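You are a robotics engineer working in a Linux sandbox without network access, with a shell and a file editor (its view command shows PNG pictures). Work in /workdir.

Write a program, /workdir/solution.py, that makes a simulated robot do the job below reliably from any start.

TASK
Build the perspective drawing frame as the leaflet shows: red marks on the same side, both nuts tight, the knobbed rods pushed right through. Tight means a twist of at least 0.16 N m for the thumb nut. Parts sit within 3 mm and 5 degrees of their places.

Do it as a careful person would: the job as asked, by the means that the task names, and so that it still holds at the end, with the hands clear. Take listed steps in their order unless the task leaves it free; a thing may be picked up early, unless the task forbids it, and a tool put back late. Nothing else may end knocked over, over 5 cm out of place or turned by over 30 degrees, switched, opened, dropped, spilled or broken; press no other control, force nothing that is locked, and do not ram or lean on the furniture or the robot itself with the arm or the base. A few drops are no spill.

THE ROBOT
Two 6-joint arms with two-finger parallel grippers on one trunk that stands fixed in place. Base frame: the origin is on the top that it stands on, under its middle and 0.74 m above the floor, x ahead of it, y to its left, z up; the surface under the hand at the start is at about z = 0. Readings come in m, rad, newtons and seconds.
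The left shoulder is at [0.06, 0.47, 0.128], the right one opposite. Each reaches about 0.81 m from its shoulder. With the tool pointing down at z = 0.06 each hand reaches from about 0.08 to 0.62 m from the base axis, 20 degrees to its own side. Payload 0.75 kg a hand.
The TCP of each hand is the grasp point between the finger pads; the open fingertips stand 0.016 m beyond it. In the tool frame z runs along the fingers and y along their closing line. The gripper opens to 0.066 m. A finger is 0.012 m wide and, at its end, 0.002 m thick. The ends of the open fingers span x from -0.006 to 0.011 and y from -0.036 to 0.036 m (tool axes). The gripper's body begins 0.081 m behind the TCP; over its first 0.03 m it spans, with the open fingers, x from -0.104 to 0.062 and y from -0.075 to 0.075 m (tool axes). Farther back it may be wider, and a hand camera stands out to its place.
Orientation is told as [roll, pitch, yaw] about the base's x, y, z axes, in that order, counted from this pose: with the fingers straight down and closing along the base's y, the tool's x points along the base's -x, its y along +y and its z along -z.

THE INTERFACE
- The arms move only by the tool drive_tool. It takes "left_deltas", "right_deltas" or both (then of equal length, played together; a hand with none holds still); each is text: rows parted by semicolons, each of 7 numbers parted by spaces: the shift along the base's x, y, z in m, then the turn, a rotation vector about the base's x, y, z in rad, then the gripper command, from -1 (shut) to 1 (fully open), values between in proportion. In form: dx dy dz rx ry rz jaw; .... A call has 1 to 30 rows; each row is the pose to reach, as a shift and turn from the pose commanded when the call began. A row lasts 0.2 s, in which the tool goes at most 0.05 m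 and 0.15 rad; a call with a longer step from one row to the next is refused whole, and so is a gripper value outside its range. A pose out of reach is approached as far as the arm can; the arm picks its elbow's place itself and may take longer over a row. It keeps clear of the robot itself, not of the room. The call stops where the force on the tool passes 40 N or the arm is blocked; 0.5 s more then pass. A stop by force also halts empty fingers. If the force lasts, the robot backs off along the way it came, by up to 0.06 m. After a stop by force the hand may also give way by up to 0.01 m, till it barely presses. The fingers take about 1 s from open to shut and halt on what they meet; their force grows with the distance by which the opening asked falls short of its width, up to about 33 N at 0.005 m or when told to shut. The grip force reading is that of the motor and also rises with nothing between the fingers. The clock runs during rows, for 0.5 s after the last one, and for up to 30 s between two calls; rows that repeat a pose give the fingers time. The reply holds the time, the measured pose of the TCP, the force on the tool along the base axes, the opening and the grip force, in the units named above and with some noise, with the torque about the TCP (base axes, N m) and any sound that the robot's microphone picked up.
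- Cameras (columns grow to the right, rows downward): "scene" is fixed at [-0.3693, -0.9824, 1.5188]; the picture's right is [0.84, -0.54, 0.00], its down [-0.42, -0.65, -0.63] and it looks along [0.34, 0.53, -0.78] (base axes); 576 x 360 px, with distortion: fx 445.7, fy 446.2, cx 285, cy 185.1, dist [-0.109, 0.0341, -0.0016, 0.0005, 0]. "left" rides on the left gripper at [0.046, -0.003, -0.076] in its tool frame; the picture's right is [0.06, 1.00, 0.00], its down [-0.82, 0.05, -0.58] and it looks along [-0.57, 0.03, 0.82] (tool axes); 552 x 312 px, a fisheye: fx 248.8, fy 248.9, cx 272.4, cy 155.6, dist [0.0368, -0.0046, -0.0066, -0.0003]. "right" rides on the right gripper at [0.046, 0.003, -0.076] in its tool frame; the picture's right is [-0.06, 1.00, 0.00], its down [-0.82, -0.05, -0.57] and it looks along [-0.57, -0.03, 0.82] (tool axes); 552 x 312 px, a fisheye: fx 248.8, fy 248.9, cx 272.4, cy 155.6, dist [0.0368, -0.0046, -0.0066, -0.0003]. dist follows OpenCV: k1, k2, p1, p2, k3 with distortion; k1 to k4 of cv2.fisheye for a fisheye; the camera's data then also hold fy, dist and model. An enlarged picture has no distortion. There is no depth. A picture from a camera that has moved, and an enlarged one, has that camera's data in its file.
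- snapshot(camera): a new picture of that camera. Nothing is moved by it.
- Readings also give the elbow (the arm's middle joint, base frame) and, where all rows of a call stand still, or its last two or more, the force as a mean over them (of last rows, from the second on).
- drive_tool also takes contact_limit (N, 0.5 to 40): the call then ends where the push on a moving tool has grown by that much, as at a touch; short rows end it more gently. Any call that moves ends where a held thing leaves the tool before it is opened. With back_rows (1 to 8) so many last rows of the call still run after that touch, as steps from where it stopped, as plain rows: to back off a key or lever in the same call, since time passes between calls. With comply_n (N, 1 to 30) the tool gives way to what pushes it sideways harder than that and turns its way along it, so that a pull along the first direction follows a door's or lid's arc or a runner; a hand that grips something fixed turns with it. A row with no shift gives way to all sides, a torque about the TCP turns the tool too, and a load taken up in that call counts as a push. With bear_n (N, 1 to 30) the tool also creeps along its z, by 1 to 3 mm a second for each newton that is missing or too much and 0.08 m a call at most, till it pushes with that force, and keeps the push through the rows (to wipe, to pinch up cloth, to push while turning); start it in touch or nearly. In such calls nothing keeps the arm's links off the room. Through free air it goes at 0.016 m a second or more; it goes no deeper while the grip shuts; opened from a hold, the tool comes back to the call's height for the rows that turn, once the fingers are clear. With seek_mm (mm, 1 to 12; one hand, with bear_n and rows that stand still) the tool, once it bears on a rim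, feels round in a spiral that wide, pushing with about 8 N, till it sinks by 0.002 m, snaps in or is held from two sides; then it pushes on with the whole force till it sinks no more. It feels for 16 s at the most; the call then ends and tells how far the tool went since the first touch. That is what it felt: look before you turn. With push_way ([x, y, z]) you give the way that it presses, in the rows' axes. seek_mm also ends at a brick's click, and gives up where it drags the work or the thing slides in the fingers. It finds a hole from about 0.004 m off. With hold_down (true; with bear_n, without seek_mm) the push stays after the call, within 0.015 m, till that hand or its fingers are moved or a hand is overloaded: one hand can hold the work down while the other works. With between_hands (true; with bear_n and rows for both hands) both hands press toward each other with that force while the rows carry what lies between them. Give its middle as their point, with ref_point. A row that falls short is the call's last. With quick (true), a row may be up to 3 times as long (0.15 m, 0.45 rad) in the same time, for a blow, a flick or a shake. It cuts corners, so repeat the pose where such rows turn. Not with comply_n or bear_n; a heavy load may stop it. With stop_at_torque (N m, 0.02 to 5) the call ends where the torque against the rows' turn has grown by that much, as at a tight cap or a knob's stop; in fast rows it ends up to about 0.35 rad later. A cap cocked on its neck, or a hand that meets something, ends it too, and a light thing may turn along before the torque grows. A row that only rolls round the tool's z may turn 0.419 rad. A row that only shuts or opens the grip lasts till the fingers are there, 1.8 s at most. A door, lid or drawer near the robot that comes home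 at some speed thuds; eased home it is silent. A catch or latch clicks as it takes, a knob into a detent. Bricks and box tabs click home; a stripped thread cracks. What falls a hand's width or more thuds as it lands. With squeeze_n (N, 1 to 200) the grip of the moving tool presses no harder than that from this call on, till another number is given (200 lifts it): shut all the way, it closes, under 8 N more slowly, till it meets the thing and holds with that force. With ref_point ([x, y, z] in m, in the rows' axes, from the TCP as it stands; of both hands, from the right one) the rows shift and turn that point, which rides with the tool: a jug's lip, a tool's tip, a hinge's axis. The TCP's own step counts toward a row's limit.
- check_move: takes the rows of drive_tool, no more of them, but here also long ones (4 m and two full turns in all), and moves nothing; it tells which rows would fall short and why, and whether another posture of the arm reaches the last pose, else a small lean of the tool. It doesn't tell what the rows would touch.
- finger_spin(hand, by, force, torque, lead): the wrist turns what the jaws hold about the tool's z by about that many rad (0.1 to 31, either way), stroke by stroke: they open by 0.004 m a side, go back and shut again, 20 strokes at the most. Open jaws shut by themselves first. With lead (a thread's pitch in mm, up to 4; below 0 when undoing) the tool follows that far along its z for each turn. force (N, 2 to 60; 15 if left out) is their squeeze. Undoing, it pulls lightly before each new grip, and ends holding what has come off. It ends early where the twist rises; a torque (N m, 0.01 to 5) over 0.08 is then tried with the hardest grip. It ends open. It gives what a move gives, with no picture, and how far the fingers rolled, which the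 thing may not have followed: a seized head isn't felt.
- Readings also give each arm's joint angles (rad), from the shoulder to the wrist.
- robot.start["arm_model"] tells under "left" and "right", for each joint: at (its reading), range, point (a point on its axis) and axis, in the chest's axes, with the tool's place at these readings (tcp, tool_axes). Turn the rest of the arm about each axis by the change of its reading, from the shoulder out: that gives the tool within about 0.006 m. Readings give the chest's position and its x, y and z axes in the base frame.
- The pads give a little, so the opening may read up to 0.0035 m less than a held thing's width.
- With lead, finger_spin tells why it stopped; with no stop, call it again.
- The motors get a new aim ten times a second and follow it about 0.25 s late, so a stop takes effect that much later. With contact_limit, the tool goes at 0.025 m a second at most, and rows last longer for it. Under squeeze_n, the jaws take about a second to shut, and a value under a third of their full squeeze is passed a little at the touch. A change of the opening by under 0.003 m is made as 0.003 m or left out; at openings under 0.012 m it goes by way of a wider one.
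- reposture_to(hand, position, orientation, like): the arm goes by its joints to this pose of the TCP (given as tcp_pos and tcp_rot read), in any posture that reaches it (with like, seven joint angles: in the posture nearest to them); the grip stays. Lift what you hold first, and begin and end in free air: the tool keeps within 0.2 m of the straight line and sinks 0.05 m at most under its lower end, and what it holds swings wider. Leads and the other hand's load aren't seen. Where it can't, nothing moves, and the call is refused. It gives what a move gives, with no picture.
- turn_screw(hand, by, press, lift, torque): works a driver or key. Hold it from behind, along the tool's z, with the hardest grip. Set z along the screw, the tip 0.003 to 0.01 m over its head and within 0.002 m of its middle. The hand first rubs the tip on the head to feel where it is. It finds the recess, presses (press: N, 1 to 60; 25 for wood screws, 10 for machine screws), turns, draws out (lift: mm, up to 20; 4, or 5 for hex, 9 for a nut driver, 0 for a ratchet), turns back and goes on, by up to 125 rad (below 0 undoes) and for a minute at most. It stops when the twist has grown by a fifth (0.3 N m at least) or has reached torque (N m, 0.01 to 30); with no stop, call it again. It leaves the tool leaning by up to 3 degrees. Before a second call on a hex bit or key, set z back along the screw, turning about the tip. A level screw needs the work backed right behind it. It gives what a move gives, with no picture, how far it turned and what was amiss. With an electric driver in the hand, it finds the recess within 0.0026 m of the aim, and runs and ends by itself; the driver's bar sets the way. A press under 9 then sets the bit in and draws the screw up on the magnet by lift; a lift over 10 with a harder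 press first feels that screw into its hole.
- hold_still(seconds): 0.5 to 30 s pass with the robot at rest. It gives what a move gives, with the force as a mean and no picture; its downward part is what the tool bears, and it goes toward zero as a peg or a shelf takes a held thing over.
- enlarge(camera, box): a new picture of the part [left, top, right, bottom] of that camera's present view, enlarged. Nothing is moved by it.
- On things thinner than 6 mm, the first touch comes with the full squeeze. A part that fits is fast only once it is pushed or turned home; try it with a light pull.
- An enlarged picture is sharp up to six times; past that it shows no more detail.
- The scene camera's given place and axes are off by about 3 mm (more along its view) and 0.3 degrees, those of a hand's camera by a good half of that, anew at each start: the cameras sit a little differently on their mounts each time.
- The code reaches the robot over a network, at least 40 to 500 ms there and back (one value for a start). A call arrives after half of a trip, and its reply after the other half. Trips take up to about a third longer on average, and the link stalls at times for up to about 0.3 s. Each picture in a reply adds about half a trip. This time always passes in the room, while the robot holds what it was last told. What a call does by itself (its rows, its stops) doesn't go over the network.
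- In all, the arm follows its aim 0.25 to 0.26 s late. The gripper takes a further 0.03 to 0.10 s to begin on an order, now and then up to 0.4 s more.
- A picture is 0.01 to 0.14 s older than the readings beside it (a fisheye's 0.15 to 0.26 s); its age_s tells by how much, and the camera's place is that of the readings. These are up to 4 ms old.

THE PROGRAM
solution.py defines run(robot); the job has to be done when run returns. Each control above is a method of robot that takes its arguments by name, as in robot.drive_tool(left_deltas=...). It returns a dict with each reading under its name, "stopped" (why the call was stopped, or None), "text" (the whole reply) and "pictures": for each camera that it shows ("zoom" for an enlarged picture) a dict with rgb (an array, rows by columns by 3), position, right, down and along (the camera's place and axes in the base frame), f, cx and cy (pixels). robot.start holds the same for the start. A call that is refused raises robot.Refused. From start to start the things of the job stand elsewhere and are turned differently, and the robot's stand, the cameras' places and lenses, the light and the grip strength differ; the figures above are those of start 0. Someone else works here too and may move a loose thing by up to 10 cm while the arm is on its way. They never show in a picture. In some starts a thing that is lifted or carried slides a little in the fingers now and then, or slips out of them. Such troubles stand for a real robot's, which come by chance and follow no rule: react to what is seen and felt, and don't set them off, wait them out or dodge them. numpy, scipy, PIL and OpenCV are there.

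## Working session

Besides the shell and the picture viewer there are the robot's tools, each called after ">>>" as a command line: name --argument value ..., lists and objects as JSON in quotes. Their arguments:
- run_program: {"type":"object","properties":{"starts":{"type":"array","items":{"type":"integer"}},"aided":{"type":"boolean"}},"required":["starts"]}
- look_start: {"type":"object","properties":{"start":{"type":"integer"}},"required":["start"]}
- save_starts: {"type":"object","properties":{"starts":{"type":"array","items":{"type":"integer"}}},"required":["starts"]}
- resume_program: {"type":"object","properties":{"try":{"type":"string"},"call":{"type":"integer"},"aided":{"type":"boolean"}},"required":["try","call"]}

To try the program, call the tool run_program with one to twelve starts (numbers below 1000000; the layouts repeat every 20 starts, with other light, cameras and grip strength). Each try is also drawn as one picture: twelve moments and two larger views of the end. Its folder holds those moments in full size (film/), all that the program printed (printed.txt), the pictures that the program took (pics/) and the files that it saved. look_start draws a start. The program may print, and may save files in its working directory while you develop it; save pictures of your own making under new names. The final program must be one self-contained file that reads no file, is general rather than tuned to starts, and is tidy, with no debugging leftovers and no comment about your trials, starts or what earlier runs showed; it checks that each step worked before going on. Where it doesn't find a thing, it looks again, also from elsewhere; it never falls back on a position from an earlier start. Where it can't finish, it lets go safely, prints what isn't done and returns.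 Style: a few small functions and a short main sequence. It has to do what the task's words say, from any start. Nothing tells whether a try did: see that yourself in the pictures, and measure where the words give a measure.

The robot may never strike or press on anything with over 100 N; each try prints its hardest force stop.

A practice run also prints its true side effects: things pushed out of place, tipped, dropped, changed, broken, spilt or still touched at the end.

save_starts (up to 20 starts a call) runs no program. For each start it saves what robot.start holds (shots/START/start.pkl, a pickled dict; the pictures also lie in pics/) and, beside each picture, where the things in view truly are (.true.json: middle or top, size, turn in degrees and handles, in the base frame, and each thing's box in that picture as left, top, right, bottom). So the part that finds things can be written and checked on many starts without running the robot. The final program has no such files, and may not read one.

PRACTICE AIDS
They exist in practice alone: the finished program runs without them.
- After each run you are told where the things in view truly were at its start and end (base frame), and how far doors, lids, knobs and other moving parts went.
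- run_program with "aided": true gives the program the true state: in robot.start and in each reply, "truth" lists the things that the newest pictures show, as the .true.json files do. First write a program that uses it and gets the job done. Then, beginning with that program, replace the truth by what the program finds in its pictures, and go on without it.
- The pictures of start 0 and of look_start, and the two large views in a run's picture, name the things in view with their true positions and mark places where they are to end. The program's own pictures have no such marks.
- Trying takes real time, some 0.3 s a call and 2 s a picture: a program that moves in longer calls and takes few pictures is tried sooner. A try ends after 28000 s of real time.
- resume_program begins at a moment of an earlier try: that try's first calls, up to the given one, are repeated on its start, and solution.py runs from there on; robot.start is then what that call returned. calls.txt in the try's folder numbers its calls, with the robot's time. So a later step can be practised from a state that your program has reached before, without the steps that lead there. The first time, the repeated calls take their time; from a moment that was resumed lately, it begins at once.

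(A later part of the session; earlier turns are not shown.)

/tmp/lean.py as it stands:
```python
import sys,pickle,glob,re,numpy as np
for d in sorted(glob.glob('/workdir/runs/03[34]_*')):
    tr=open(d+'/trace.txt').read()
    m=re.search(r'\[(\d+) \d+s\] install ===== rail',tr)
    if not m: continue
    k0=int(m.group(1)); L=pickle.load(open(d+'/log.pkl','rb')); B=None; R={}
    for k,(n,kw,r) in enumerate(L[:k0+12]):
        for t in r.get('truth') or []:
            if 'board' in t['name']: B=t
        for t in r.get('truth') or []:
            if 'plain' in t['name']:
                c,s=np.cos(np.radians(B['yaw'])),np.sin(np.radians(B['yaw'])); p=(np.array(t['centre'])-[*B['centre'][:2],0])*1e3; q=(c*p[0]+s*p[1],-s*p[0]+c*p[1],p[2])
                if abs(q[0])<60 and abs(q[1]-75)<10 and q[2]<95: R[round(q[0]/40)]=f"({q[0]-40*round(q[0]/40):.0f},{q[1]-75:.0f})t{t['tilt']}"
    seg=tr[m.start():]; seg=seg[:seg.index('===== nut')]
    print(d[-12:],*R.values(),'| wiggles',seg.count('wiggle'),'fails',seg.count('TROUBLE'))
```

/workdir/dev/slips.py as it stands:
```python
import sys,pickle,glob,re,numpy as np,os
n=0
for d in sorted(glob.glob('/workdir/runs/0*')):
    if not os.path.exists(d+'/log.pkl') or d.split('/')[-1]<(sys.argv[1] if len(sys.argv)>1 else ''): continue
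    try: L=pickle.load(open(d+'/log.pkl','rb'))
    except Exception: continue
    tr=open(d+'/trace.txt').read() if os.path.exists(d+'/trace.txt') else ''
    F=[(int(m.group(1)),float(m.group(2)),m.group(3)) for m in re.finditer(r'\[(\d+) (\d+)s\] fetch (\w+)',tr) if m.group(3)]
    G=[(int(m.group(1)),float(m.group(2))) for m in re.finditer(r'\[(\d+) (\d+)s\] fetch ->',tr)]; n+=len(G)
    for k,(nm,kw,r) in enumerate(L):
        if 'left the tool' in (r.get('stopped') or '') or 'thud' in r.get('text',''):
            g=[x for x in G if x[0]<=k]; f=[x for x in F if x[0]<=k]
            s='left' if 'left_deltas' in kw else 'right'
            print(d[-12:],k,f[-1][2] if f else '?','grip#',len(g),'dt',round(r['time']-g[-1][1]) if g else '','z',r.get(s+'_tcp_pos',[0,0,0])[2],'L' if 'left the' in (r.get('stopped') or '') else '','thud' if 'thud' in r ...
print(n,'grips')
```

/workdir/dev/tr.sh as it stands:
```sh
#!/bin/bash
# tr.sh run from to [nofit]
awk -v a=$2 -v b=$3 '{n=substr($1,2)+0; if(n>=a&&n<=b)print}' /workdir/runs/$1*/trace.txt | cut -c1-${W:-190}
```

```bash
cd /workdir; cat src/d_parts.py src/h_world.py
```

```text
# ---------------------------------------------------------------- the parts (millimetres)

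def board_shape():
    shape = Shape().box((-120, -100, 8), (120, 100, 25), lambda m: m[1] == 100 and m[2] > 20 or (m[2], m[1]) == (25, 0))
    shape.box((-120, 40, 25), (120, 100, 37), lambda m: m[2] == 25 and m[1] != 40)
    for s in (-1, 1):
        shape.line((120 * s, -100, 25), (120 * s, 40, 25), Z, X * s).slot(91 * s, 65, 37, 14, 18)
    for x in (-40, 0, 40):
        shape.ring((x, 75, 37), Z, 4.2, hole=True)
    return shape.slot(0, -75, 25, 14.4, 10.4)


def stand_shape():
    return Shape().box((-100, -60, 0), (100, 60, 30), lambda m: m[2] == 0).slot(60, 35, 30, 14.4, 10.4)


def rest_shape():
    shape = Shape().box((-85, -45, 0), (85, 45, 5), lambda m: m[2] < 5)
    for s in (-1, 1):
        shape.box((75 * s - 5, -45, 5), (75 * s + 5, 45, 23.5), lambda m: m[2] == 5)
    return shape


def upright_shape():
    shape = Shape().box((-11, -13, 0), (11, 13, 120)).box((-6.6, -8.6, -24), (6.6, 8.6, 0), lambda m: m[2] == 0)
    for s, z in itertools.product((-1, 1), (40, 80)):
        shape.ring((11 * s, 0, z), X * s, 6)
    return shape.tube((0, 0, 120), (0, 0, 143), 3).ring((0, 0, 144.5), Z, 2.6)


def pointed_shape(length):
    shape = Shape().tube((0, 0, 5), (0, 0, length), 2.5).tube((0, 0, 0), (0, 0, 5), 1.1, 2.5)
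    return shape.ring((0, 0, 0), -Z, 1.1, walls=True).ring((0, 0, 5), -Z, 2.5, walls=True)


def rod_shape():
    return pointed_shape(153).tube((0, 0, 153), (0, 0, 158), 2.5, 1.1).ring((0, 0, 158), Z, 1.1, walls=True)


def rail_shape():
    shape = Shape().box((-108, -17, 0), (108, 17, 16))
    for x, y, r in ((-91, -4, 3.3), (91, -4, 3.3), (-40, 6, 2.8), (0, 6, 2.8), (40, 6, 2.8)):
        shape.ring((x, y, 16), Z, r, hole=True)
    return shape.outline([(-30, -17, 16), (30, -17, 16), (30, -9, 16), (-30, -9, 16)], Z)


def nut_shape():
    shape = Shape().tube((0, 0, 8.5), (0, 0, 16.5), 11.7).tube((0, 0, 0), (0, 0, 8.5), 7)
    shape.solid(np.vstack([circle((0, 0, 17), Z, 11, 12), [(0, 0, 10)]]))
    return shape.ring((0, 0, 17), Z, 11.25).ring((0, 0, 17), Z, 3.12, hole=True).ring((0, 0, 8.5), -Z, 11.7, walls=True)


def knobbed_shape():
    shape = pointed_shape(212).tube((0, 0, 212), (0, 0, 230), 7.5)
    return shape.ring((0, 0, 212), -Z, 7.5, walls=True).ring((0, 0, 230), Z, 7.5, walls=True)


def post_shape():
    shape = Shape().box((-11, -8, 0), (11, 8, 47)).box((-6.9, -4.9, -14), (6.9, 4.9, 0), lambda m: m[2] == 0)
    return shape.slot(0, 0, 47, 12.6, 5.8)


def peep_shape():
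    shape = Shape().box((-6, -2.5, 0), (6, 2.5, 24), lambda m: m[2] == 24)
    shape.solid(np.vstack([circle((0, y, 40), Y, 18, 16) for y in (-2.5, 2.5)]))
    for s in (-1, 1):
        shape.ring((0, 2.5 * s, 40), Y * s, 18, walls=True)
    return shape


def leaflet_shape():
    corners = [(x, y, z) for x in (-210, 210) for y, z in ((-96, 0), (46, 265), (96, 0))]
    return Shape().solid(corners).outline([corners[k] for k in (0, 1, 4, 3)], unit((0, -265, 142)), hole=-1)


def robot_shape():
    shape = Shape().tube((0, 0, 0), (0, 0, 80), 53).tube((0, 0, 80), (0, 0, 135), 36).tube((0, 0, 135), (0, 0, 600), 22)
    for side in SIDE:
        foot = shoulder(side) / MM * (1, 1, 0)
        shape.tube(foot, foot + Z * 25, 108, 80).tube(foot, foot + Z * 160, 75)
    return shape


@functools.cache
def hand_shape(opening_mm):
    """The gripper's body, camera and fingers, with the fingertips' outlines as the camera sees them."""
    shape = Shape().block((-34, -75, -114), (36, 75, -81)).block((-104, -28, -155), (0, 28, -90))
    shape.block((25, -24, -105), (64, 24, -62)).block((-42, -42, -225), (42, 42, -110))
    rings = ((16.1, -1.1, 8.9, -0.1, 1.5), (-25, -16, 16.8, 4, 20.3), (-81, -30, 26, 9, 42))
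    for s in (-1, 1):
        tip, mid, root = ([(x, s * (opening_mm / 2 + y), z) for x in (x0, x1) for y in (y0, y1)] for z, x0, x1, y0, y1 in rings)
        shape.solid(tip + mid).solid(mid + root)
        shape.line(tip[2], tip[0], -Z, dark=Y * s).line(tip[0], mid[0], -Z, dark=Y * s).line(tip[3], mid[3], -Z, dark=-X)
    return shape


Hold = collections.namedtuple("Hold", "pose width cost")
Kind = collections.namedtuple("Kind", "shape twins rests holds")


def at(x, y, z):
    return shift(np.array([x, y, z]) * MM)


def spins(count):
    return np.array([turn(Z * k * 2 * math.pi / count) for k in range(count)])


def lying(height, spin=0):
    return at(0, 0, height) @ turn(Y * 90 * DEG) @ turn(Z * spin * DEG)


def holds(places, widths, tilts, pad=np.eye(4)):
    """Ways to grip a part from above at a point of the pads. The widths go evenly round it; a tilt brings the camera nearer to its foot."""
    return [Hold(at(*place) @ spin @ turn(-Y * tilt * DEG) @ pose(DOWN) @ inv(pad), width * MM, cost + tilt_cost)
            for place, cost in places.items() for spin, width in zip(spins(len(widths)), widths) if width
            for tilt, tilt_cost in tilts.items()]


TILTS = {0: 0, 8: 0.1, 16: 0.5, 24: 1.5, 32: 3, -8: 1}
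ACROSS, PINCH = {-60: 7.5, -75: 7, -90: 7}, at(3.9, 0, 13.6)
KINDS = {
    "board": Kind(board_shape(), spins(1), [np.eye(4)], []),
    "leaflet": Kind(leaflet_shape(), spins(1), [np.eye(4)], []),
    "stand": Kind(stand_shape(), spins(1), [np.eye(4)], []),
    "rest": Kind(rest_shape(), spins(1), [np.eye(4)], []),
    "upright": Kind(upright_shape(), spins(2), [lying(11), lying(13, 90)],
                    holds({(0, 0, 97): 0, (0, 0, 70): 0.5}, [26, 22] * 2, TILTS | ACROSS)),
    "rod": Kind(rod_shape(), spins(16), [lying(2.5)], holds({(0, 0, 135): 0, (0, 0, 110): 0.5}, [5] * 16, TILTS)
                + holds({(0, 0, 140): 0, (0, 0, 110): 0.5}, [5] * 2, {-75: 7.5, -90: 7}, PINCH)),
    "rail": Kind(rail_shape(), spins(1), [np.eye(4)],
                 holds({(x, 0, 21): abs(x) / 20 for x in range(-60, 61, 20)}, [34, 0] * 2, {0: 0, 12: 0.5, -12: 0.5, 24: 1.5, -24: 1.5})),
    "nut": Kind(nut_shape(), spins(16), [np.eye(4)], holds({(0, 0, 22): 0}, [24] * 16, {0: 0, 15: 1, 30: 2})),
    "knobbed rod": Kind(knobbed_shape(), spins(4), [lying(5)],
                        holds({(0, 0, 222.5): 0}, [15] * 4, {-38: 0.5, -45: 0, -53: 0.3, -60: 1}, at(3.5, 0, 10))
                        + holds({(0, 0, 150): 0, (0, 0, 180): 0}, [5] * 4, {-70: 0, -80: 0.5, -90: 1}, at(3, 0, 8))),
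    "post": Kind(post_shape(), spins(2), [at(0, 0, 14), lying(11), lying(8, 90)],
                 holds({(0, 0, 33): 0}, [16, 22] * 2, TILTS | ACROSS | {45: 5, 60: 6}, at(2, 0, 7))),
    "peep sight": Kind(peep_shape(), spins(2), [lying(2.5, 90)],
                       holds({(0, 0, 50): 0}, [5, 0] * 2, TILTS | {0: 1.5, 8: 1}) + holds({(0, 0, 46): 4}, [0, 36] * 2, TILTS)
                       + holds({(0, 0, 40): 0}, [0, 36] * 2, {45: 8, 60: 7.5, -45: 8} | ACROSS, PINCH)),
}
STOCK = {
    "stand": [("upright", at(x, 35, 30)) for x in (-70, -5)] + [("rod", at(x, -35, 6)) for x in (-75, -30, 15)]
    + [("peep sight", at(65, -35, 14))],
    "rest": [("knobbed rod", at(-112, y, 0) @ lying(20.5)) for y in (-25, 25)],
}
STAND_HOLES = STOCK["stand"] + [("post", at(60, 35, 30))]


# ---------------------------------------------------------------- finding things and getting about

SURVEY = ((0.12, 0.25, 70, 0), (0.20, 0.10, 30, 0), (0.38, 0.20, 10, 10), (0.42, 0.40, 0, 5), (0.22, 0.45, 0, -5))
SECOND_SURVEY = ((0.15, 0.33, 110, 0), (0.27, 0.14, 70, 10), (0.40, 0.28, -30, 12), (0.36, 0.50, 50, 0), (0.30, 0.33, -40, 0))
PARK, HIGH = (0.20, 0.42, 0, 0), 0.29
SIGHT_LINE = rot(-Y * 18 * DEG) @ Z
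FROM_ABOVE = [(-0.2, 0, 1), (-0.6, 0, 1), (-0.4, 0.5, 1), (-0.4, -0.5, 1), (0.2, 0.4, 1), (0.2, -0.4, 1)]
FACING_THE_ROBOT = (-120 * DEG, -60 * DEG)
ON_TOP = spread((6, 6, 0), (0, 0, 4))
SLACK = {"upright": spread((0.5, 0.5, 0.3), (0.3, 0.3, 1)), "rod": spread((0.5, 0.5, 0.3), (2.5, 2.5, 0)),
         "peep sight": spread((0.7, 0.7, 0.3), (2, 2, 2)), "knobbed rod": spread((0.4, 0.7, 3), (0.3, 0.1, 0))}


def overhead(side, x, y, yaw, tilt):
    """A hand pose above all things on the table, mirrored for the right arm."""
    return pose(rot(Z * SIDE[side] * yaw * DEG) @ rot(-Y * tilt * DEG) @ DOWN, (x, -SIDE[side] * y, HIGH))


def in_axes(T, cov):
    """A pose covariance given about some frame, in the axes of a body that stands at T in that frame."""
    R = T[:3, :3].T
    carry = np.block([[R, R @ np.cross(np.eye(3), T[:3, 3]).T], [np.zeros((3, 3)), R]])
    return carry @ cov @ carry.T


class Thing(Body):
    """A thing on the table."""

    def __init__(self, name, T=None, parent=None):
        self.kind = KINDS[name]
        super().__init__(name, self.kind.shape, T, parent)
        self.seat, self.origin = None, None

    @property
    def built(self):
        return self.seat is not None

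    def yaws(self, rest):
        """The range of turns on the table that covers all the ways in which it can look."""
        return FACING_THE_ROBOT if self.name == "leaflet" else (0, 2 * math.pi / (len(self.kind.twins) if rest[2, 2] > 0.9 else 1))

    @property
    def middle(self):
        return apply(self.world, self.shape.skin.mean(0))


class World:
    """The arms, and what is known of the things before them."""

    def __init__(self, robot):
        self.robot, self.belief, self.things, self.in_work = robot, Belief(), [], None
        self.arms = [Arm(robot, side, self.belief) for side in SIDE]
        self.trunk = Body("robot", robot_shape())

    def named(self, name):
        return [thing for thing in self.things if thing.name == name]

    def other(self, arm):
        return self.arms[arm is self.arms[0]]

    def obstacles(self, without=None):
        return [self.trunk] + [thing for thing in self.things if without not in thing.chain()]

    def travel(self, arm, T):
        """Take the hand to a pose along a free way."""
        tool = merged([arm.hand] + [arm.held] * bool(arm.held), inv(arm.hand.T))
        tool.add(hand_shape(round(arm.jaw / MM)), np.eye(4))
        room, ends = Room(arm.side, self.obstacles(arm.held) + [self.other(arm).hand]), (arm.hand.true_q, arm.joints_for(T))
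        path = room.route(tool, *ends, 0.15) or room.route(tool, *ends, 0.02)
        if not path:
            raise Trouble(f"the {arm.side} arm finds no free way")
        rows = []
        for a, b in zip(path, path[1:]):
            count = int(max(sweep(a, b) / 0.03, np.abs(b - a).max() / 0.13)) + 1
            rows += [a + (b - a) * share for share in np.r_[np.arange(1, count), count - 0.3, count] / count]
        arm.go(rows)

    def park(self, arm):
        T = overhead(arm.side, *PARK)
        if norm(gap(arm.hand.T, T)[:3]) > 0.03:
            self.travel(arm, T)

    def fit(self, view, body, least=0.6):
        view.recall()
        return self.belief.fit(view, body, self.things + [view.camera.parent], least)

    def nudged(self, thing, mm):
        """Allow for the thing having been nudged sideways by about this much."""
        self.belief.loosen(thing, in_axes(pose(thing.T[:3, :3]), spread((mm, mm, 0), (0, 0, 0.4 * mm))))

    def confirm(self, arm, thing, point, half_angle):
        """Correct the poses of a thing and of what it stands in; it has to be found."""
        view, chain = arm.picture(point, half_angle), thing.chain()[::-1]
        for mm, loose in ((1, 0), (4, 1)):
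            for body in chain[:-1] or chain:
                self.nudged(body, mm)
            self.belief.loosen(thing, spread(3, 2) * loose * bool(thing.parent))
            if [self.fit(view, body).share for body in chain][-1] >= 0.6:
                return
        raise Trouble(f"the {thing.name} is not where it was")

    def now(self):
        """Set the models of the hands back to the present, after work on older pictures."""
        for arm in self.arms:
            arm.update(arm.reply)

    def survey(self, stations):
        """Pictures of the whole table from both hands."""
        views = []
        for arm in self.arms:
            self.park(self.other(arm))
            for station in stations:
                self.travel(arm, overhead(arm.side, *station))
                views.append(arm.picture(apply(arm.hand.T, 0.3 * Z), 0.6))
                self.fit(views[-1], arm.hand, 0.7)
                if station is stations[1]:
                    views += [arm.picture((0.55, 0, 0.1), 0.7), arm.picture((0.5, 0, 0), 0.4)]
        return views

    def look_from(self, point, sides, distance, half_angle):
        """A picture of the point from one of these sides, by whichever hand gets there with ease."""
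        turns = [(side, swing(SIGHT_LINE, -side) @ rot(SIGHT_LINE * a * DEG)) for side in unit(sides) for a in range(0, 360, 15)]
        poses = np.array([pose(R, point + side * distance - R @ LENS) for side, R in turns])
        options = [(cost, arm, T) for arm in self.arms for cost, T in zip(strain(arm.side, poses), poses) if cost < np.inf]
        for _, arm, T in sorted(options, key=lambda option: option[0]):
            if Room(arm.side, self.obstacles()).clearance(hand_shape(66), arm.joints_for(T)) >= ROOMY:
                self.park(self.other(arm))
                arm.jaw = OPEN
                self.travel(arm, T)
                return arm.picture(point, half_angle)
        raise Trouble("no place is found to look from")

    def take_in(self, thing, views):
        """Correct the pose of a thing from all the pictures."""
        for view in views:
            self.fit(view, thing, 0.7)
        self.now()


class Search:
    """Looks for a thing, with all that it carries, in a set of pictures."""

    def __init__(self, world, thing, views, load=()):
        self.world, self.thing, self.views = world, thing, views
        self.known = [other for other in world.things if thing not in other.chain()]
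        family = [thing, *load] + [other for other in world.things if thing in other.chain()[1:]]
        self.shape, self.taken = merged(family, inv(thing.world)), merged(self.known + [world.trunk])

    def support(self, view, T):
        """How well a picture bears out that the thing stands about there, and the pose that fits it best."""
        view.recall()
        model, doubt = Body("model", self.shape, T), in_axes(pose(T[:3, :3]), ON_TOP) + spread(1, 0.5)
        fit = Fit(view, model, [model], doubt, self.known + [view.camera.parent]).search()
        self.world.now()
        return fit.seen * (fit.share - 0.65), model.T

    def sightings(self, rests):
        """Views and poses worth a closer fit: first the best of each picture, then the second best, and so on."""
        seen = []
        for view in self.views:
            view.recall()
            covers = merged(self.known + [view.camera.parent])
            spots = [spot for rest in rests for spot in sightings(view, self.shape, rest, covers, self.thing.yaws(rest))]
            seen += [(rank, -score, view, T) for rank, (score, T) in enumerate(sorted(spots, key=lambda s: -s[0]))]
        return [(view, T) for _, _, view, T in sorted(seen, key=lambda s: s[:2])]

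    def same(self, A, B):
        return any(np.abs(apply(A @ twin, self.shape.skin) - apply(B, self.shape.skin)).max() < 0.012 for twin in self.thing.kind.twins)

    def stays(self):
        """Whether the pictures show the thing about where it was."""
        if sum(self.support(view, self.thing.world)[0] - 0.5 for view in self.views) < 0:
            return False
        self.world.belief.loosen(self.thing, in_axes(pose(self.thing.world[:3, :3]), spread((3, 3, 0), (0, 0, 1))))
        self.world.take_in(self.thing, self.views)
        return True

    def vacant(self, T):
        middle = apply(T, [self.thing.shape.skin.mean(0)])
        return self.taken.distance(middle, 0.01) > 0 and self.taken.apart(self.thing.shape, T, 0) > -0.004

    def candidates(self, rests):
        """Poses that the pictures agree on, best first, each with its score and its best view."""
        found = []
        for count, (view, T) in enumerate(self.sightings(rests)):
            if not any(self.same(T, other) for _, _, other in found):
                score, T = self.support(view, T)
                if score > 2 and self.vacant(T):
                    found.append((score + sum(max(self.support(v, T)[0], -5) for v in self.views if v is not view), view, T))
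            if count >= len(self.views) and any(score > 15 for score, _, _ in found):
                break
        note('   found', self.thing.name, [(round(f[0]), f1(f[2][:3, 3])) for f in found])
        return sorted(found, key=lambda f: -f[0])

    def closer(self, T):
        """A closer picture of the thing, if it stands at this pose."""
        middle = apply(T, self.shape.skin.mean(0))
        sides = [side for side in FROM_ABOVE if not self.taken.hides(middle + 0.3 * unit(side), middle + [0.008 * Z], 0.005)]
        return self.world.look_from(middle, sides or FROM_ABOVE, 0.28, 0.3)

    def finds(self, rests):
        """Place the thing where the pictures show it to rest; a faint sighting has to stand a closer look."""
        for score, view, T in self.candidates(rests)[:4]:
            if score < 60:
                view = self.closer(T)
                close, T = self.support(view, T)
                note('closer', self.thing.name, f1(T[:3, 3]), round(close))
                score = close + np.clip(score, 0, 16)
            if score > 10:
                rest = max(rests, key=lambda rest: rest[2, :3] @ T[2, :3] - abs(rest[2, 3] - T[2, 3]))
                self.thing.T, self.thing.parent = flat(*T[:2, 3], yaw_of(T @ inv(rest))) @ rest, None
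                self.world.belief.reset(self.thing, in_axes(pose(self.thing.T[:3, :3]), ON_TOP))
                self.world.take_in(self.thing, dict.fromkeys([view] + self.views))
                return True
        return False


def find_all(world):
    """Look over the table till every thing of the job is found."""
    missing, views = ["board", "stand", "rest", "rail", "leaflet", "nut", "nut", "post"], []
    for arm in world.arms:
        arm.rise(HIGH)
    for stations in (SURVEY, SECOND_SURVEY):
        views += world.survey(stations)
        for name in list(missing):
            thing = Thing(name)
            load = [Thing(kind, T, thing) for kind, T in STOCK.get(name, [])]
            if Search(world, thing, views, load).finds(thing.kind.rests):
                missing.remove(name)
                world.things += [thing, *load]
                for part in load:
                    world.belief.reset(part, SLACK[part.name])
        if not missing:
            return
    if missing != ["leaflet"]:
        raise Trouble("not found: " + ", ".join(missing))
```

```bash
cd /workdir; sed -i 's/03\[34\]_/035_/' /tmp/lean.py; python3 /tmp/lean.py; python3 dev/slips.py 030 | tail -20; W=170 dev/tr.sh 035_start324 415 430
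```

```text
035_start324 (1,3)t3 (0,2)t1 (-1,-2)t3 | wiggles 1 fails 0
035_start325 (-1,-0)t1 (-1,1)t2 (-0,-3)t1 | wiggles 0 fails 0
035_start328 (-1,1)t1 (-2,2)t2 (-1,1)t1 | wiggles 0 fails 0
035_start329 (-3,2)t2 (-2,2)t2 (-2,0)t1 | wiggles 0 fails 0
035_start330 (-4,-0)t2 (-2,2)t1 (3,0)t3 | wiggles 0 fails 2
035_start331 (-3,-4)t4 (4,0)t3 (0,-3)t3 | wiggles 1 fails 0
035_start333 (2,1)t1 (4,-1)t3 (1,1)t1 | wiggles 1 fails 0
035_start336 (3,1)t3 (3,-1)t3 (-2,-3)t3 | wiggles 2 fails 0
035_start338 (-2,-3)t4 (4,-0)t3 (4,3)t4 | wiggles 2 fails 0
035_start339 (-2,1)t2 (3,-1)t3 (3,1)t3 | wiggles 0 fails 0
033_start302 250 nut grip# 7 dt 30 z 0.2086  thud
033_start303 427 nut grip# 10 dt 40 z 0.2012  thud
033_start317 322 nut grip# 9 dt 32 z 0.204  thud
034_start303 60 rail grip# 1 dt 10 z 0.0335 L 
034_start312 741 post grip# 12 dt 12 z 0.1692 L thud
034_start317 55 rail grip# 1 dt 2 z 0.056 L 
035_start324 385 nut grip# 7 dt 238 z 0.1939 L 
035_start324 421 nut grip# 7 dt 284 z 0.1959 L 
388 grips
[415 884s]    fit@415 board 1.00x84 moved (0.2 0.3 -0.0)(0.0 -0.0 0.0) 
[415 884s]    fit@415 rail 0.81x97 moved (0.6 -0.1 0.0)(-0.0 -0.0 -0.5) 
[415 884s]    fit@415 nut 0.88x136 moved (0.0 0.5 -0.8)(-0.1 -0.0 0.0) 
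[416 887s]    r n8 to (300.4 -63.2 193.9) miss (0.2 0.7 1.5)(0.5 0.0 -0.2) F(4.4 6.5 2.1) op 50.0 sag(0 0 -0 -0 -0 -1) 
[418 890s]    r n2 to (300.1 -63.3 194.5) miss (-0.0 0.1 1.0)(0.0 -0.0 0.0) F(0.0 1.5 0.2) op 22.7 push 
[420 892s]    resume r (2.4 -0.5 -0.2)(0.1 -0.5 0.1)  
[420 892s]    stroke (4.2 -3.2 -1.0) op 0.0158 tw -0.02 height 0.6 stopped in row 3 (right hand): the torque grew by the amount asked; the commanded pose is now the measu
[422 894s]    resume r (1.1 -0.6 0.0)(-0.2 -0.4 -0.1)  
[422 894s]    r n1 to (305.1 -63.4 194.6) miss (5.9 -2.1 0.3)(-0.0 -0.9 -0.5) F(0.7 -1.2 -2.7) op 0.0 push stopped in row 2 (right hand): the held thing left the tool; th
[424 898s]    r n4 to (310.0 -65.3 215.0) miss (0.2 -0.8 -0.2)(-0.3 -0.1 -0.0) F(-3.6 -5.2 -3.3) op 65.9 sag(-0 -0 -0 -2 1 -0) 
[426 899s]    fit@426 board 1.00x169 moved (-0.2 -0.5 0.3)(0.0 0.0 0.0) 
[426 899s]    fit@426 rail 0.83x113 moved (-0.4 -0.2 0.2)(0.0 -0.0 0.4) 
[426 899s]    fit@426 nut 0.81x133 moved (0.2 0.5 -0.5)(-0.1 0.0 0.0) 
[427 902s]    r n9 to (300.7 -63.7 194.0) miss (0.5 0.3 0.4)(-0.1 -0.3 -0.1) F(4.5 6.5 1.9) op 50.0 sag(0 -0 0 -3 -2 -1) 
[429 904s]    r n2 to (300.5 -63.7 193.6) miss (-0.3 -0.1 0.9)(0.3 -0.1 0.0) F(-0.4 -1.4 0.6) op 23.0 push 
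[430 905s]       tw 0.13 q6 -129.2 None 0.023
```

```bash
cd /workdir; cat src/i_carry.py src/l_check.py src/m_main.py
```

```text
# ---------------------------------------------------------------- choosing how to carry a part

BACK, LIFT, HOVER = 0.055, 0.04, 0.03
GAPE = 0.018
FINGERTIP = np.array([(-1.1, 0, 16.1), (8.9, 0, 16.1)]) * MM
Carry = collections.namedtuple("Carry", "cost arm hold goal")
Relay = collections.namedtuple("Relay", "cost carry parent pose")


def strain(side, T):
    """A cost for hand poses that grows as joints near their limits."""
    margin = leeway(joint_angles(side, T))
    return np.where(margin.min(-1) > 0.07, (np.maximum(1 - margin / 0.45, 0) ** 2).sum(-1), np.inf)


def station_poses(T, out):
    """Where the hand passes as it comes to grip at T, or lets go there, and as it carries the part along out."""
    drawn = [T + np.pad(out[..., None] * share, [(0, 0)] * (out.ndim - 1) + [(0, 1), (3, 0)]) for share in (0.5, 1)]
    return [T, T @ shift(-Z * BACK / 2), T @ shift(-Z * BACK)] + drawn


def open_hand(hold):
    return hand_shape(round(min(hold.width + GAPE, OPEN) / MM))


def station_cost(room, hold, T, out):
    """A cost that grows as the hand comes closer to things; endless where it would touch them."""
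    least = ROOMY
    for P in station_poses(T, out):
        least = min(least, room.clearance(open_hand(hold), joint_angles(room.side, P)))
        if least < 0.002:
            return np.inf
    return 4 * max(1 - least / 0.012, 0) ** 2


def off_the_top(hold, part, T):
    """The hold, raised where need be to keep the fingertips off the top on which the part rests."""
    floor = 0 if part.parent else apply(T, part.shape.skin)[:, 2].min()
    lack = floor + 0.0025 - apply(T @ hold.pose, FINGERTIP)[:, 2].min()
    return Hold(inv(T) @ shift(Z * lack) @ T @ hold.pose, hold.width, hold.cost + lack / 0.008) if 0 < lack < 0.009 else hold


def plan_carry(world, part, start, goals, depth=0, arms=None, ways=None, planned=()):
    """The best arm, hold and goal for taking the part from start (None: it is held) to one of the goal poses."""
    ways, goals = ways or part.kind.holds, np.array(goals)
    ways = ways if start is None else [off_the_top(hold, part, start) for hold in ways]
    grips, outs = np.array([hold.pose for hold in ways]), goals[:, :3, 2] * (depth + HOVER) if depth else np.tile(Z * LIFT, (len(goals), 1))
    best = Carry(np.inf, None, None, None)
    for arm in arms or world.arms:
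        room = Room(arm.side, [*world.obstacles(part), *planned])
        costs = np.array([hold.cost for hold in ways]) + sum(strain(arm.side, P) for P in station_poses(goals[:, None] @ grips, outs[:, None])) / 2
        if start is not None:
            costs = costs + sum(strain(arm.side, P) for P in station_poses(start @ grips, Z * LIFT)) / 3

        @functools.cache
        def taking(k):
            fits = part.shape.apart(open_hand(ways[k]), ways[k].pose, ROOMY) > 0.003
            return 0 if start is None else station_cost(room, ways[k], start @ grips[k], Z * LIFT) if fits else np.inf

        for g, k in zip(*np.unravel_index(np.argsort(costs, None), costs.shape)):
            if costs[g, k] >= best.cost - 0.1:
                break
            if costs[g, k] + taking(k) < best.cost:
                cost = costs[g, k] + taking(k) + station_cost(room, ways[k], goals[g] @ grips[k], outs[g])
                best = Carry(cost, arm, ways[k], g) if cost < best.cost else best
    return best


def rest_of(part):
    """The way in which the part rests on a flat top."""
    return max(part.kind.rests, key=lambda rest: rest[2, :3] @ part.world[2, :3])


def free_spots(world, part, rests, near, keep_off=()):
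    """Poses, spot by spot and ever sparser away from near, at which the part can rest on the table or the board's slab."""
    board = world.named("board")[0]
    others = merged([world.trunk, *keep_off] + [t for t in world.things if part not in t.chain() and t is not board])
    rests = [shift(-apply(rest, part.shape.skin.mean(0)) * (1, 1, 0)) @ rest for rest in rests]
    grid, found = np.mgrid[0.07:0.5:0.02, -0.5:0.5:0.025].reshape(2, -1).T, []
    for x, y in sorted(grid, key=lambda p: norm(p - near[:2])):
        if any(norm(p - (x, y)) < 0.001 * len(found) for p in found):
            continue
        spots = []
        for rest, spin in itertools.product(rests, spins(8)):
            T = flat(x, y, 0) @ spin @ rest
            skin = apply(inv(board.world) @ T, part.shape.skin) / MM
            on_slab = (np.abs(skin[:, :2] - (0, -30)) < (112, 62)).all() and np.linalg.norm(skin[:, :2] - (0, -75), axis=1).min() > 12
            T = shift(Z * 25 * MM * on_slab) @ T
            if not any(np.allclose(T, spot @ twin) for spot in spots for twin in part.kind.twins):
                if min(others.apart(part.shape, T, 0.03), 0.03 if on_slab else board.shape.apart(part.shape, inv(board.world) @ T, 0.03)) >= 0.03:
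                    spots.append(T)
        if spots:
            found.append(np.array([x, y]))
            yield spots


def places(world, part):
    """Where the part can be left for a new grip: the stand and one of its free holes, or None and a pose on a flat top."""
    stand = world.named("stand")[0]
    for name, T in STAND_HOLES:
        if name == part.name and not any(t.parent is stand and norm(gap(t.T, T)[:3]) < 0.01 for t in world.things):
            yield stand, T
    for spots in free_spots(world, part, part.kind.rests, np.array([0.2, 0.0])):
        yield from ((None, spot) for spot in spots)


def plan_relay(world, part, goals, depth, ways):
    """How to carry the part to a place from which it can be taken on to its goal, be it by way of further places."""
    best, found = Relay(np.inf, None, None, None), 0
    for _ in range(3):
        onward = []
        for parent, T in places(world, part):
            spot = parent.world @ T if parent else T
            cost = plan_carry(world, part, spot, goals, depth, ways=ways).cost
            if cost < best.cost:
                onward.append(spot)
                there = plan_carry(world, part, part.world, spot @ part.kind.twins)
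                found += bool(there.arm)
                if cost + there.cost < best.cost:
                    best = Relay(cost + there.cost, there, parent, T @ part.kind.twins[there.goal])
            if found >= 6:
                break
        if found or not onward:
            break
        goals, depth, ways = np.concatenate([spot @ part.kind.twins for spot in onward[::len(onward) // 16 + 1]]), 0, None
    return best


# ---------------------------------------------------------------- checking the work

ASTRAY = {"upright": spread((0.2, 0.2, 0.3), (1, 0.2, 1)), "rail": spread((0.3, 2, 0.2), (1, 0, 0.3)),
          "nut": spread((0.2, 0.2, 1), 0), "knobbed rod": spread((0.2, 1, 3), (0.2, 0, 0)), "rod": spread(0.2, (1, 1, 0)),
          "post": spread((0.2, 0.2, 2), 0.5), "peep sight": spread((0.2, 0.2, 2), 1)}
INSPECTION = (((95, 65, 115), (0.5, -0.55, 0.65)), ((-80, 65, 115), (-0.5, -0.55, 0.65)), ((0, -75, 55), (0.6, 0.2, 0.75)))
TOLERANCE = 1.8 * MM


def stray(part):
    """How far a part that is built in stands from its place."""
    middle = part.shape.skin.mean(0)
    return norm(apply(part.T, middle) - apply(part.seat.pose, middle))


def inspect(world):
    """Look the frame over; gives the parts that are off their places."""
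    board, parts = world.named("board")[0], [thing for thing in world.things if thing.built]
    for part in parts:
        world.belief.loosen(part, ASTRAY[part.name])
    for point, (x, y, z) in INSPECTION:
        sides = [board.T[:3, :3] @ side for side in ((x, y, z), (x, -y, z))]
        view = world.look_from(apply(board.T, np.multiply(point, MM)), sides, 0.2, 0.6)
        world.belief.loosen(board, spread((1, 1, 0), (0, 0, 0.4)))
        for thing in [board] + parts:
            world.fit(view, thing)
    note('INSPECT', *[f'{p.name[:3]}{f1(apply(p.T, p.shape.skin.mean(0)) - apply(p.seat.pose, p.shape.skin.mean(0)))}' for p in parts])
    return [part for part in parts if part.name in ("knobbed rod", "post", "peep sight", "rail") and stray(part) > TOLERANCE]


def true_up(world):
    """Press home what has shifted since it was built in; the rail comes last, as it sets the frame upright."""
    for _ in range(4):
        strays = inspect(world)
        if not strays:
            return
        for part in sorted(strays, key=lambda part: part.name == "rail"):
            push_home(world, part, part.seat)
    raise Trouble("not in place: " + ", ".join(part.name for part in strays))


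# ---------------------------------------------------------------- when something goes wrong

ATTEMPTS = 6


def put_back(world, arm):
    """Return the held part to where it was taken from, or else leave it at some other place."""
    part = arm.held
    for parent, T in itertools.chain([part.origin], places(world, part)):
        goals = (parent.world @ T if parent else T) @ part.kind.twins
        carry = held_plan(world, arm, goals, 0)
        if carry.arm:
            return leave_at(world, arm, parent, T @ part.kind.twins[carry.goal])
    raise Trouble(f"no place is found for the {part.name}")


def find_again(world, thing, views):
    """Whether the pictures show the thing: where it was, or resting elsewhere on the table or the board's slab."""
    search, heights = Search(world, thing, views), (0, 25 * MM) if thing.kind.holds else (0,)
    return search.stays() or not thing.built and search.finds([shift(Z * h) @ rest for rest in thing.kind.rests for h in heights])


def look_again(world):
    """Look the table over anew, and search for what is no longer where it was."""
    doubted, views = [thing for thing in world.things if thing.parent is None or thing is world.in_work], []
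    for stations in (SURVEY, SECOND_SURVEY):
        views += world.survey(stations)
        doubted = [thing for thing in doubted if not find_again(world, thing, views)]
        if all(thing.built or thing.name == "leaflet" for thing in doubted):
            return
    raise Trouble("lost: " + ", ".join(thing.name for thing in doubted))


def recover(world, keep):
    """Get ready for a new attempt, with the part still in the hand if it is to be kept."""
    for arm in world.arms:
        if arm.held and not arm.holding:
            arm.held.parent, arm.held.T = arm.held.origin
            world.belief.reset(arm.held, spread(2, 2))
            arm.held = None
        if arm.held and keep:
            return
        if arm.held:
            put_back(world, arm)
        arm.rise(HIGH)
    look_again(world)


def persist(world, action, *args):
    """Do an action, with a few new attempts if it fails."""
    for attempt in range(ATTEMPTS):
        try:
            if attempt:
                recover(world, keep=action is install and attempt % 2 == 1)
            return action(world, *args)
        except Trouble:
            if attempt == ATTEMPTS - 1:
                raise


def withdraw(world):
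    """Leave the hands empty and clear of the work."""
    for arm in world.arms:
        try:
            if arm.holding:
                put_back(world, arm)
            arm.jaw = OPEN
            world.park(arm)
        except Trouble as trouble:
            print("The hand is not clear:", trouble)


def bring_board(world):
    """Push the board to where both hands reach all of it."""
    for _ in range(24):
        if not persist(world, move_board):
            break


def build(world):
    for step in itertools.islice(steps(world), sum(thing.built for thing in world.things), None):
        persist(world, install, *step)


def run(robot):
    world = World(robot)
    try:
        find_all(world)
        bring_board(world)
        build(world)
        persist(world, true_up)
    except (Trouble, robot.Refused) as trouble:
        print("Not done:", trouble)
    withdraw(world)
```

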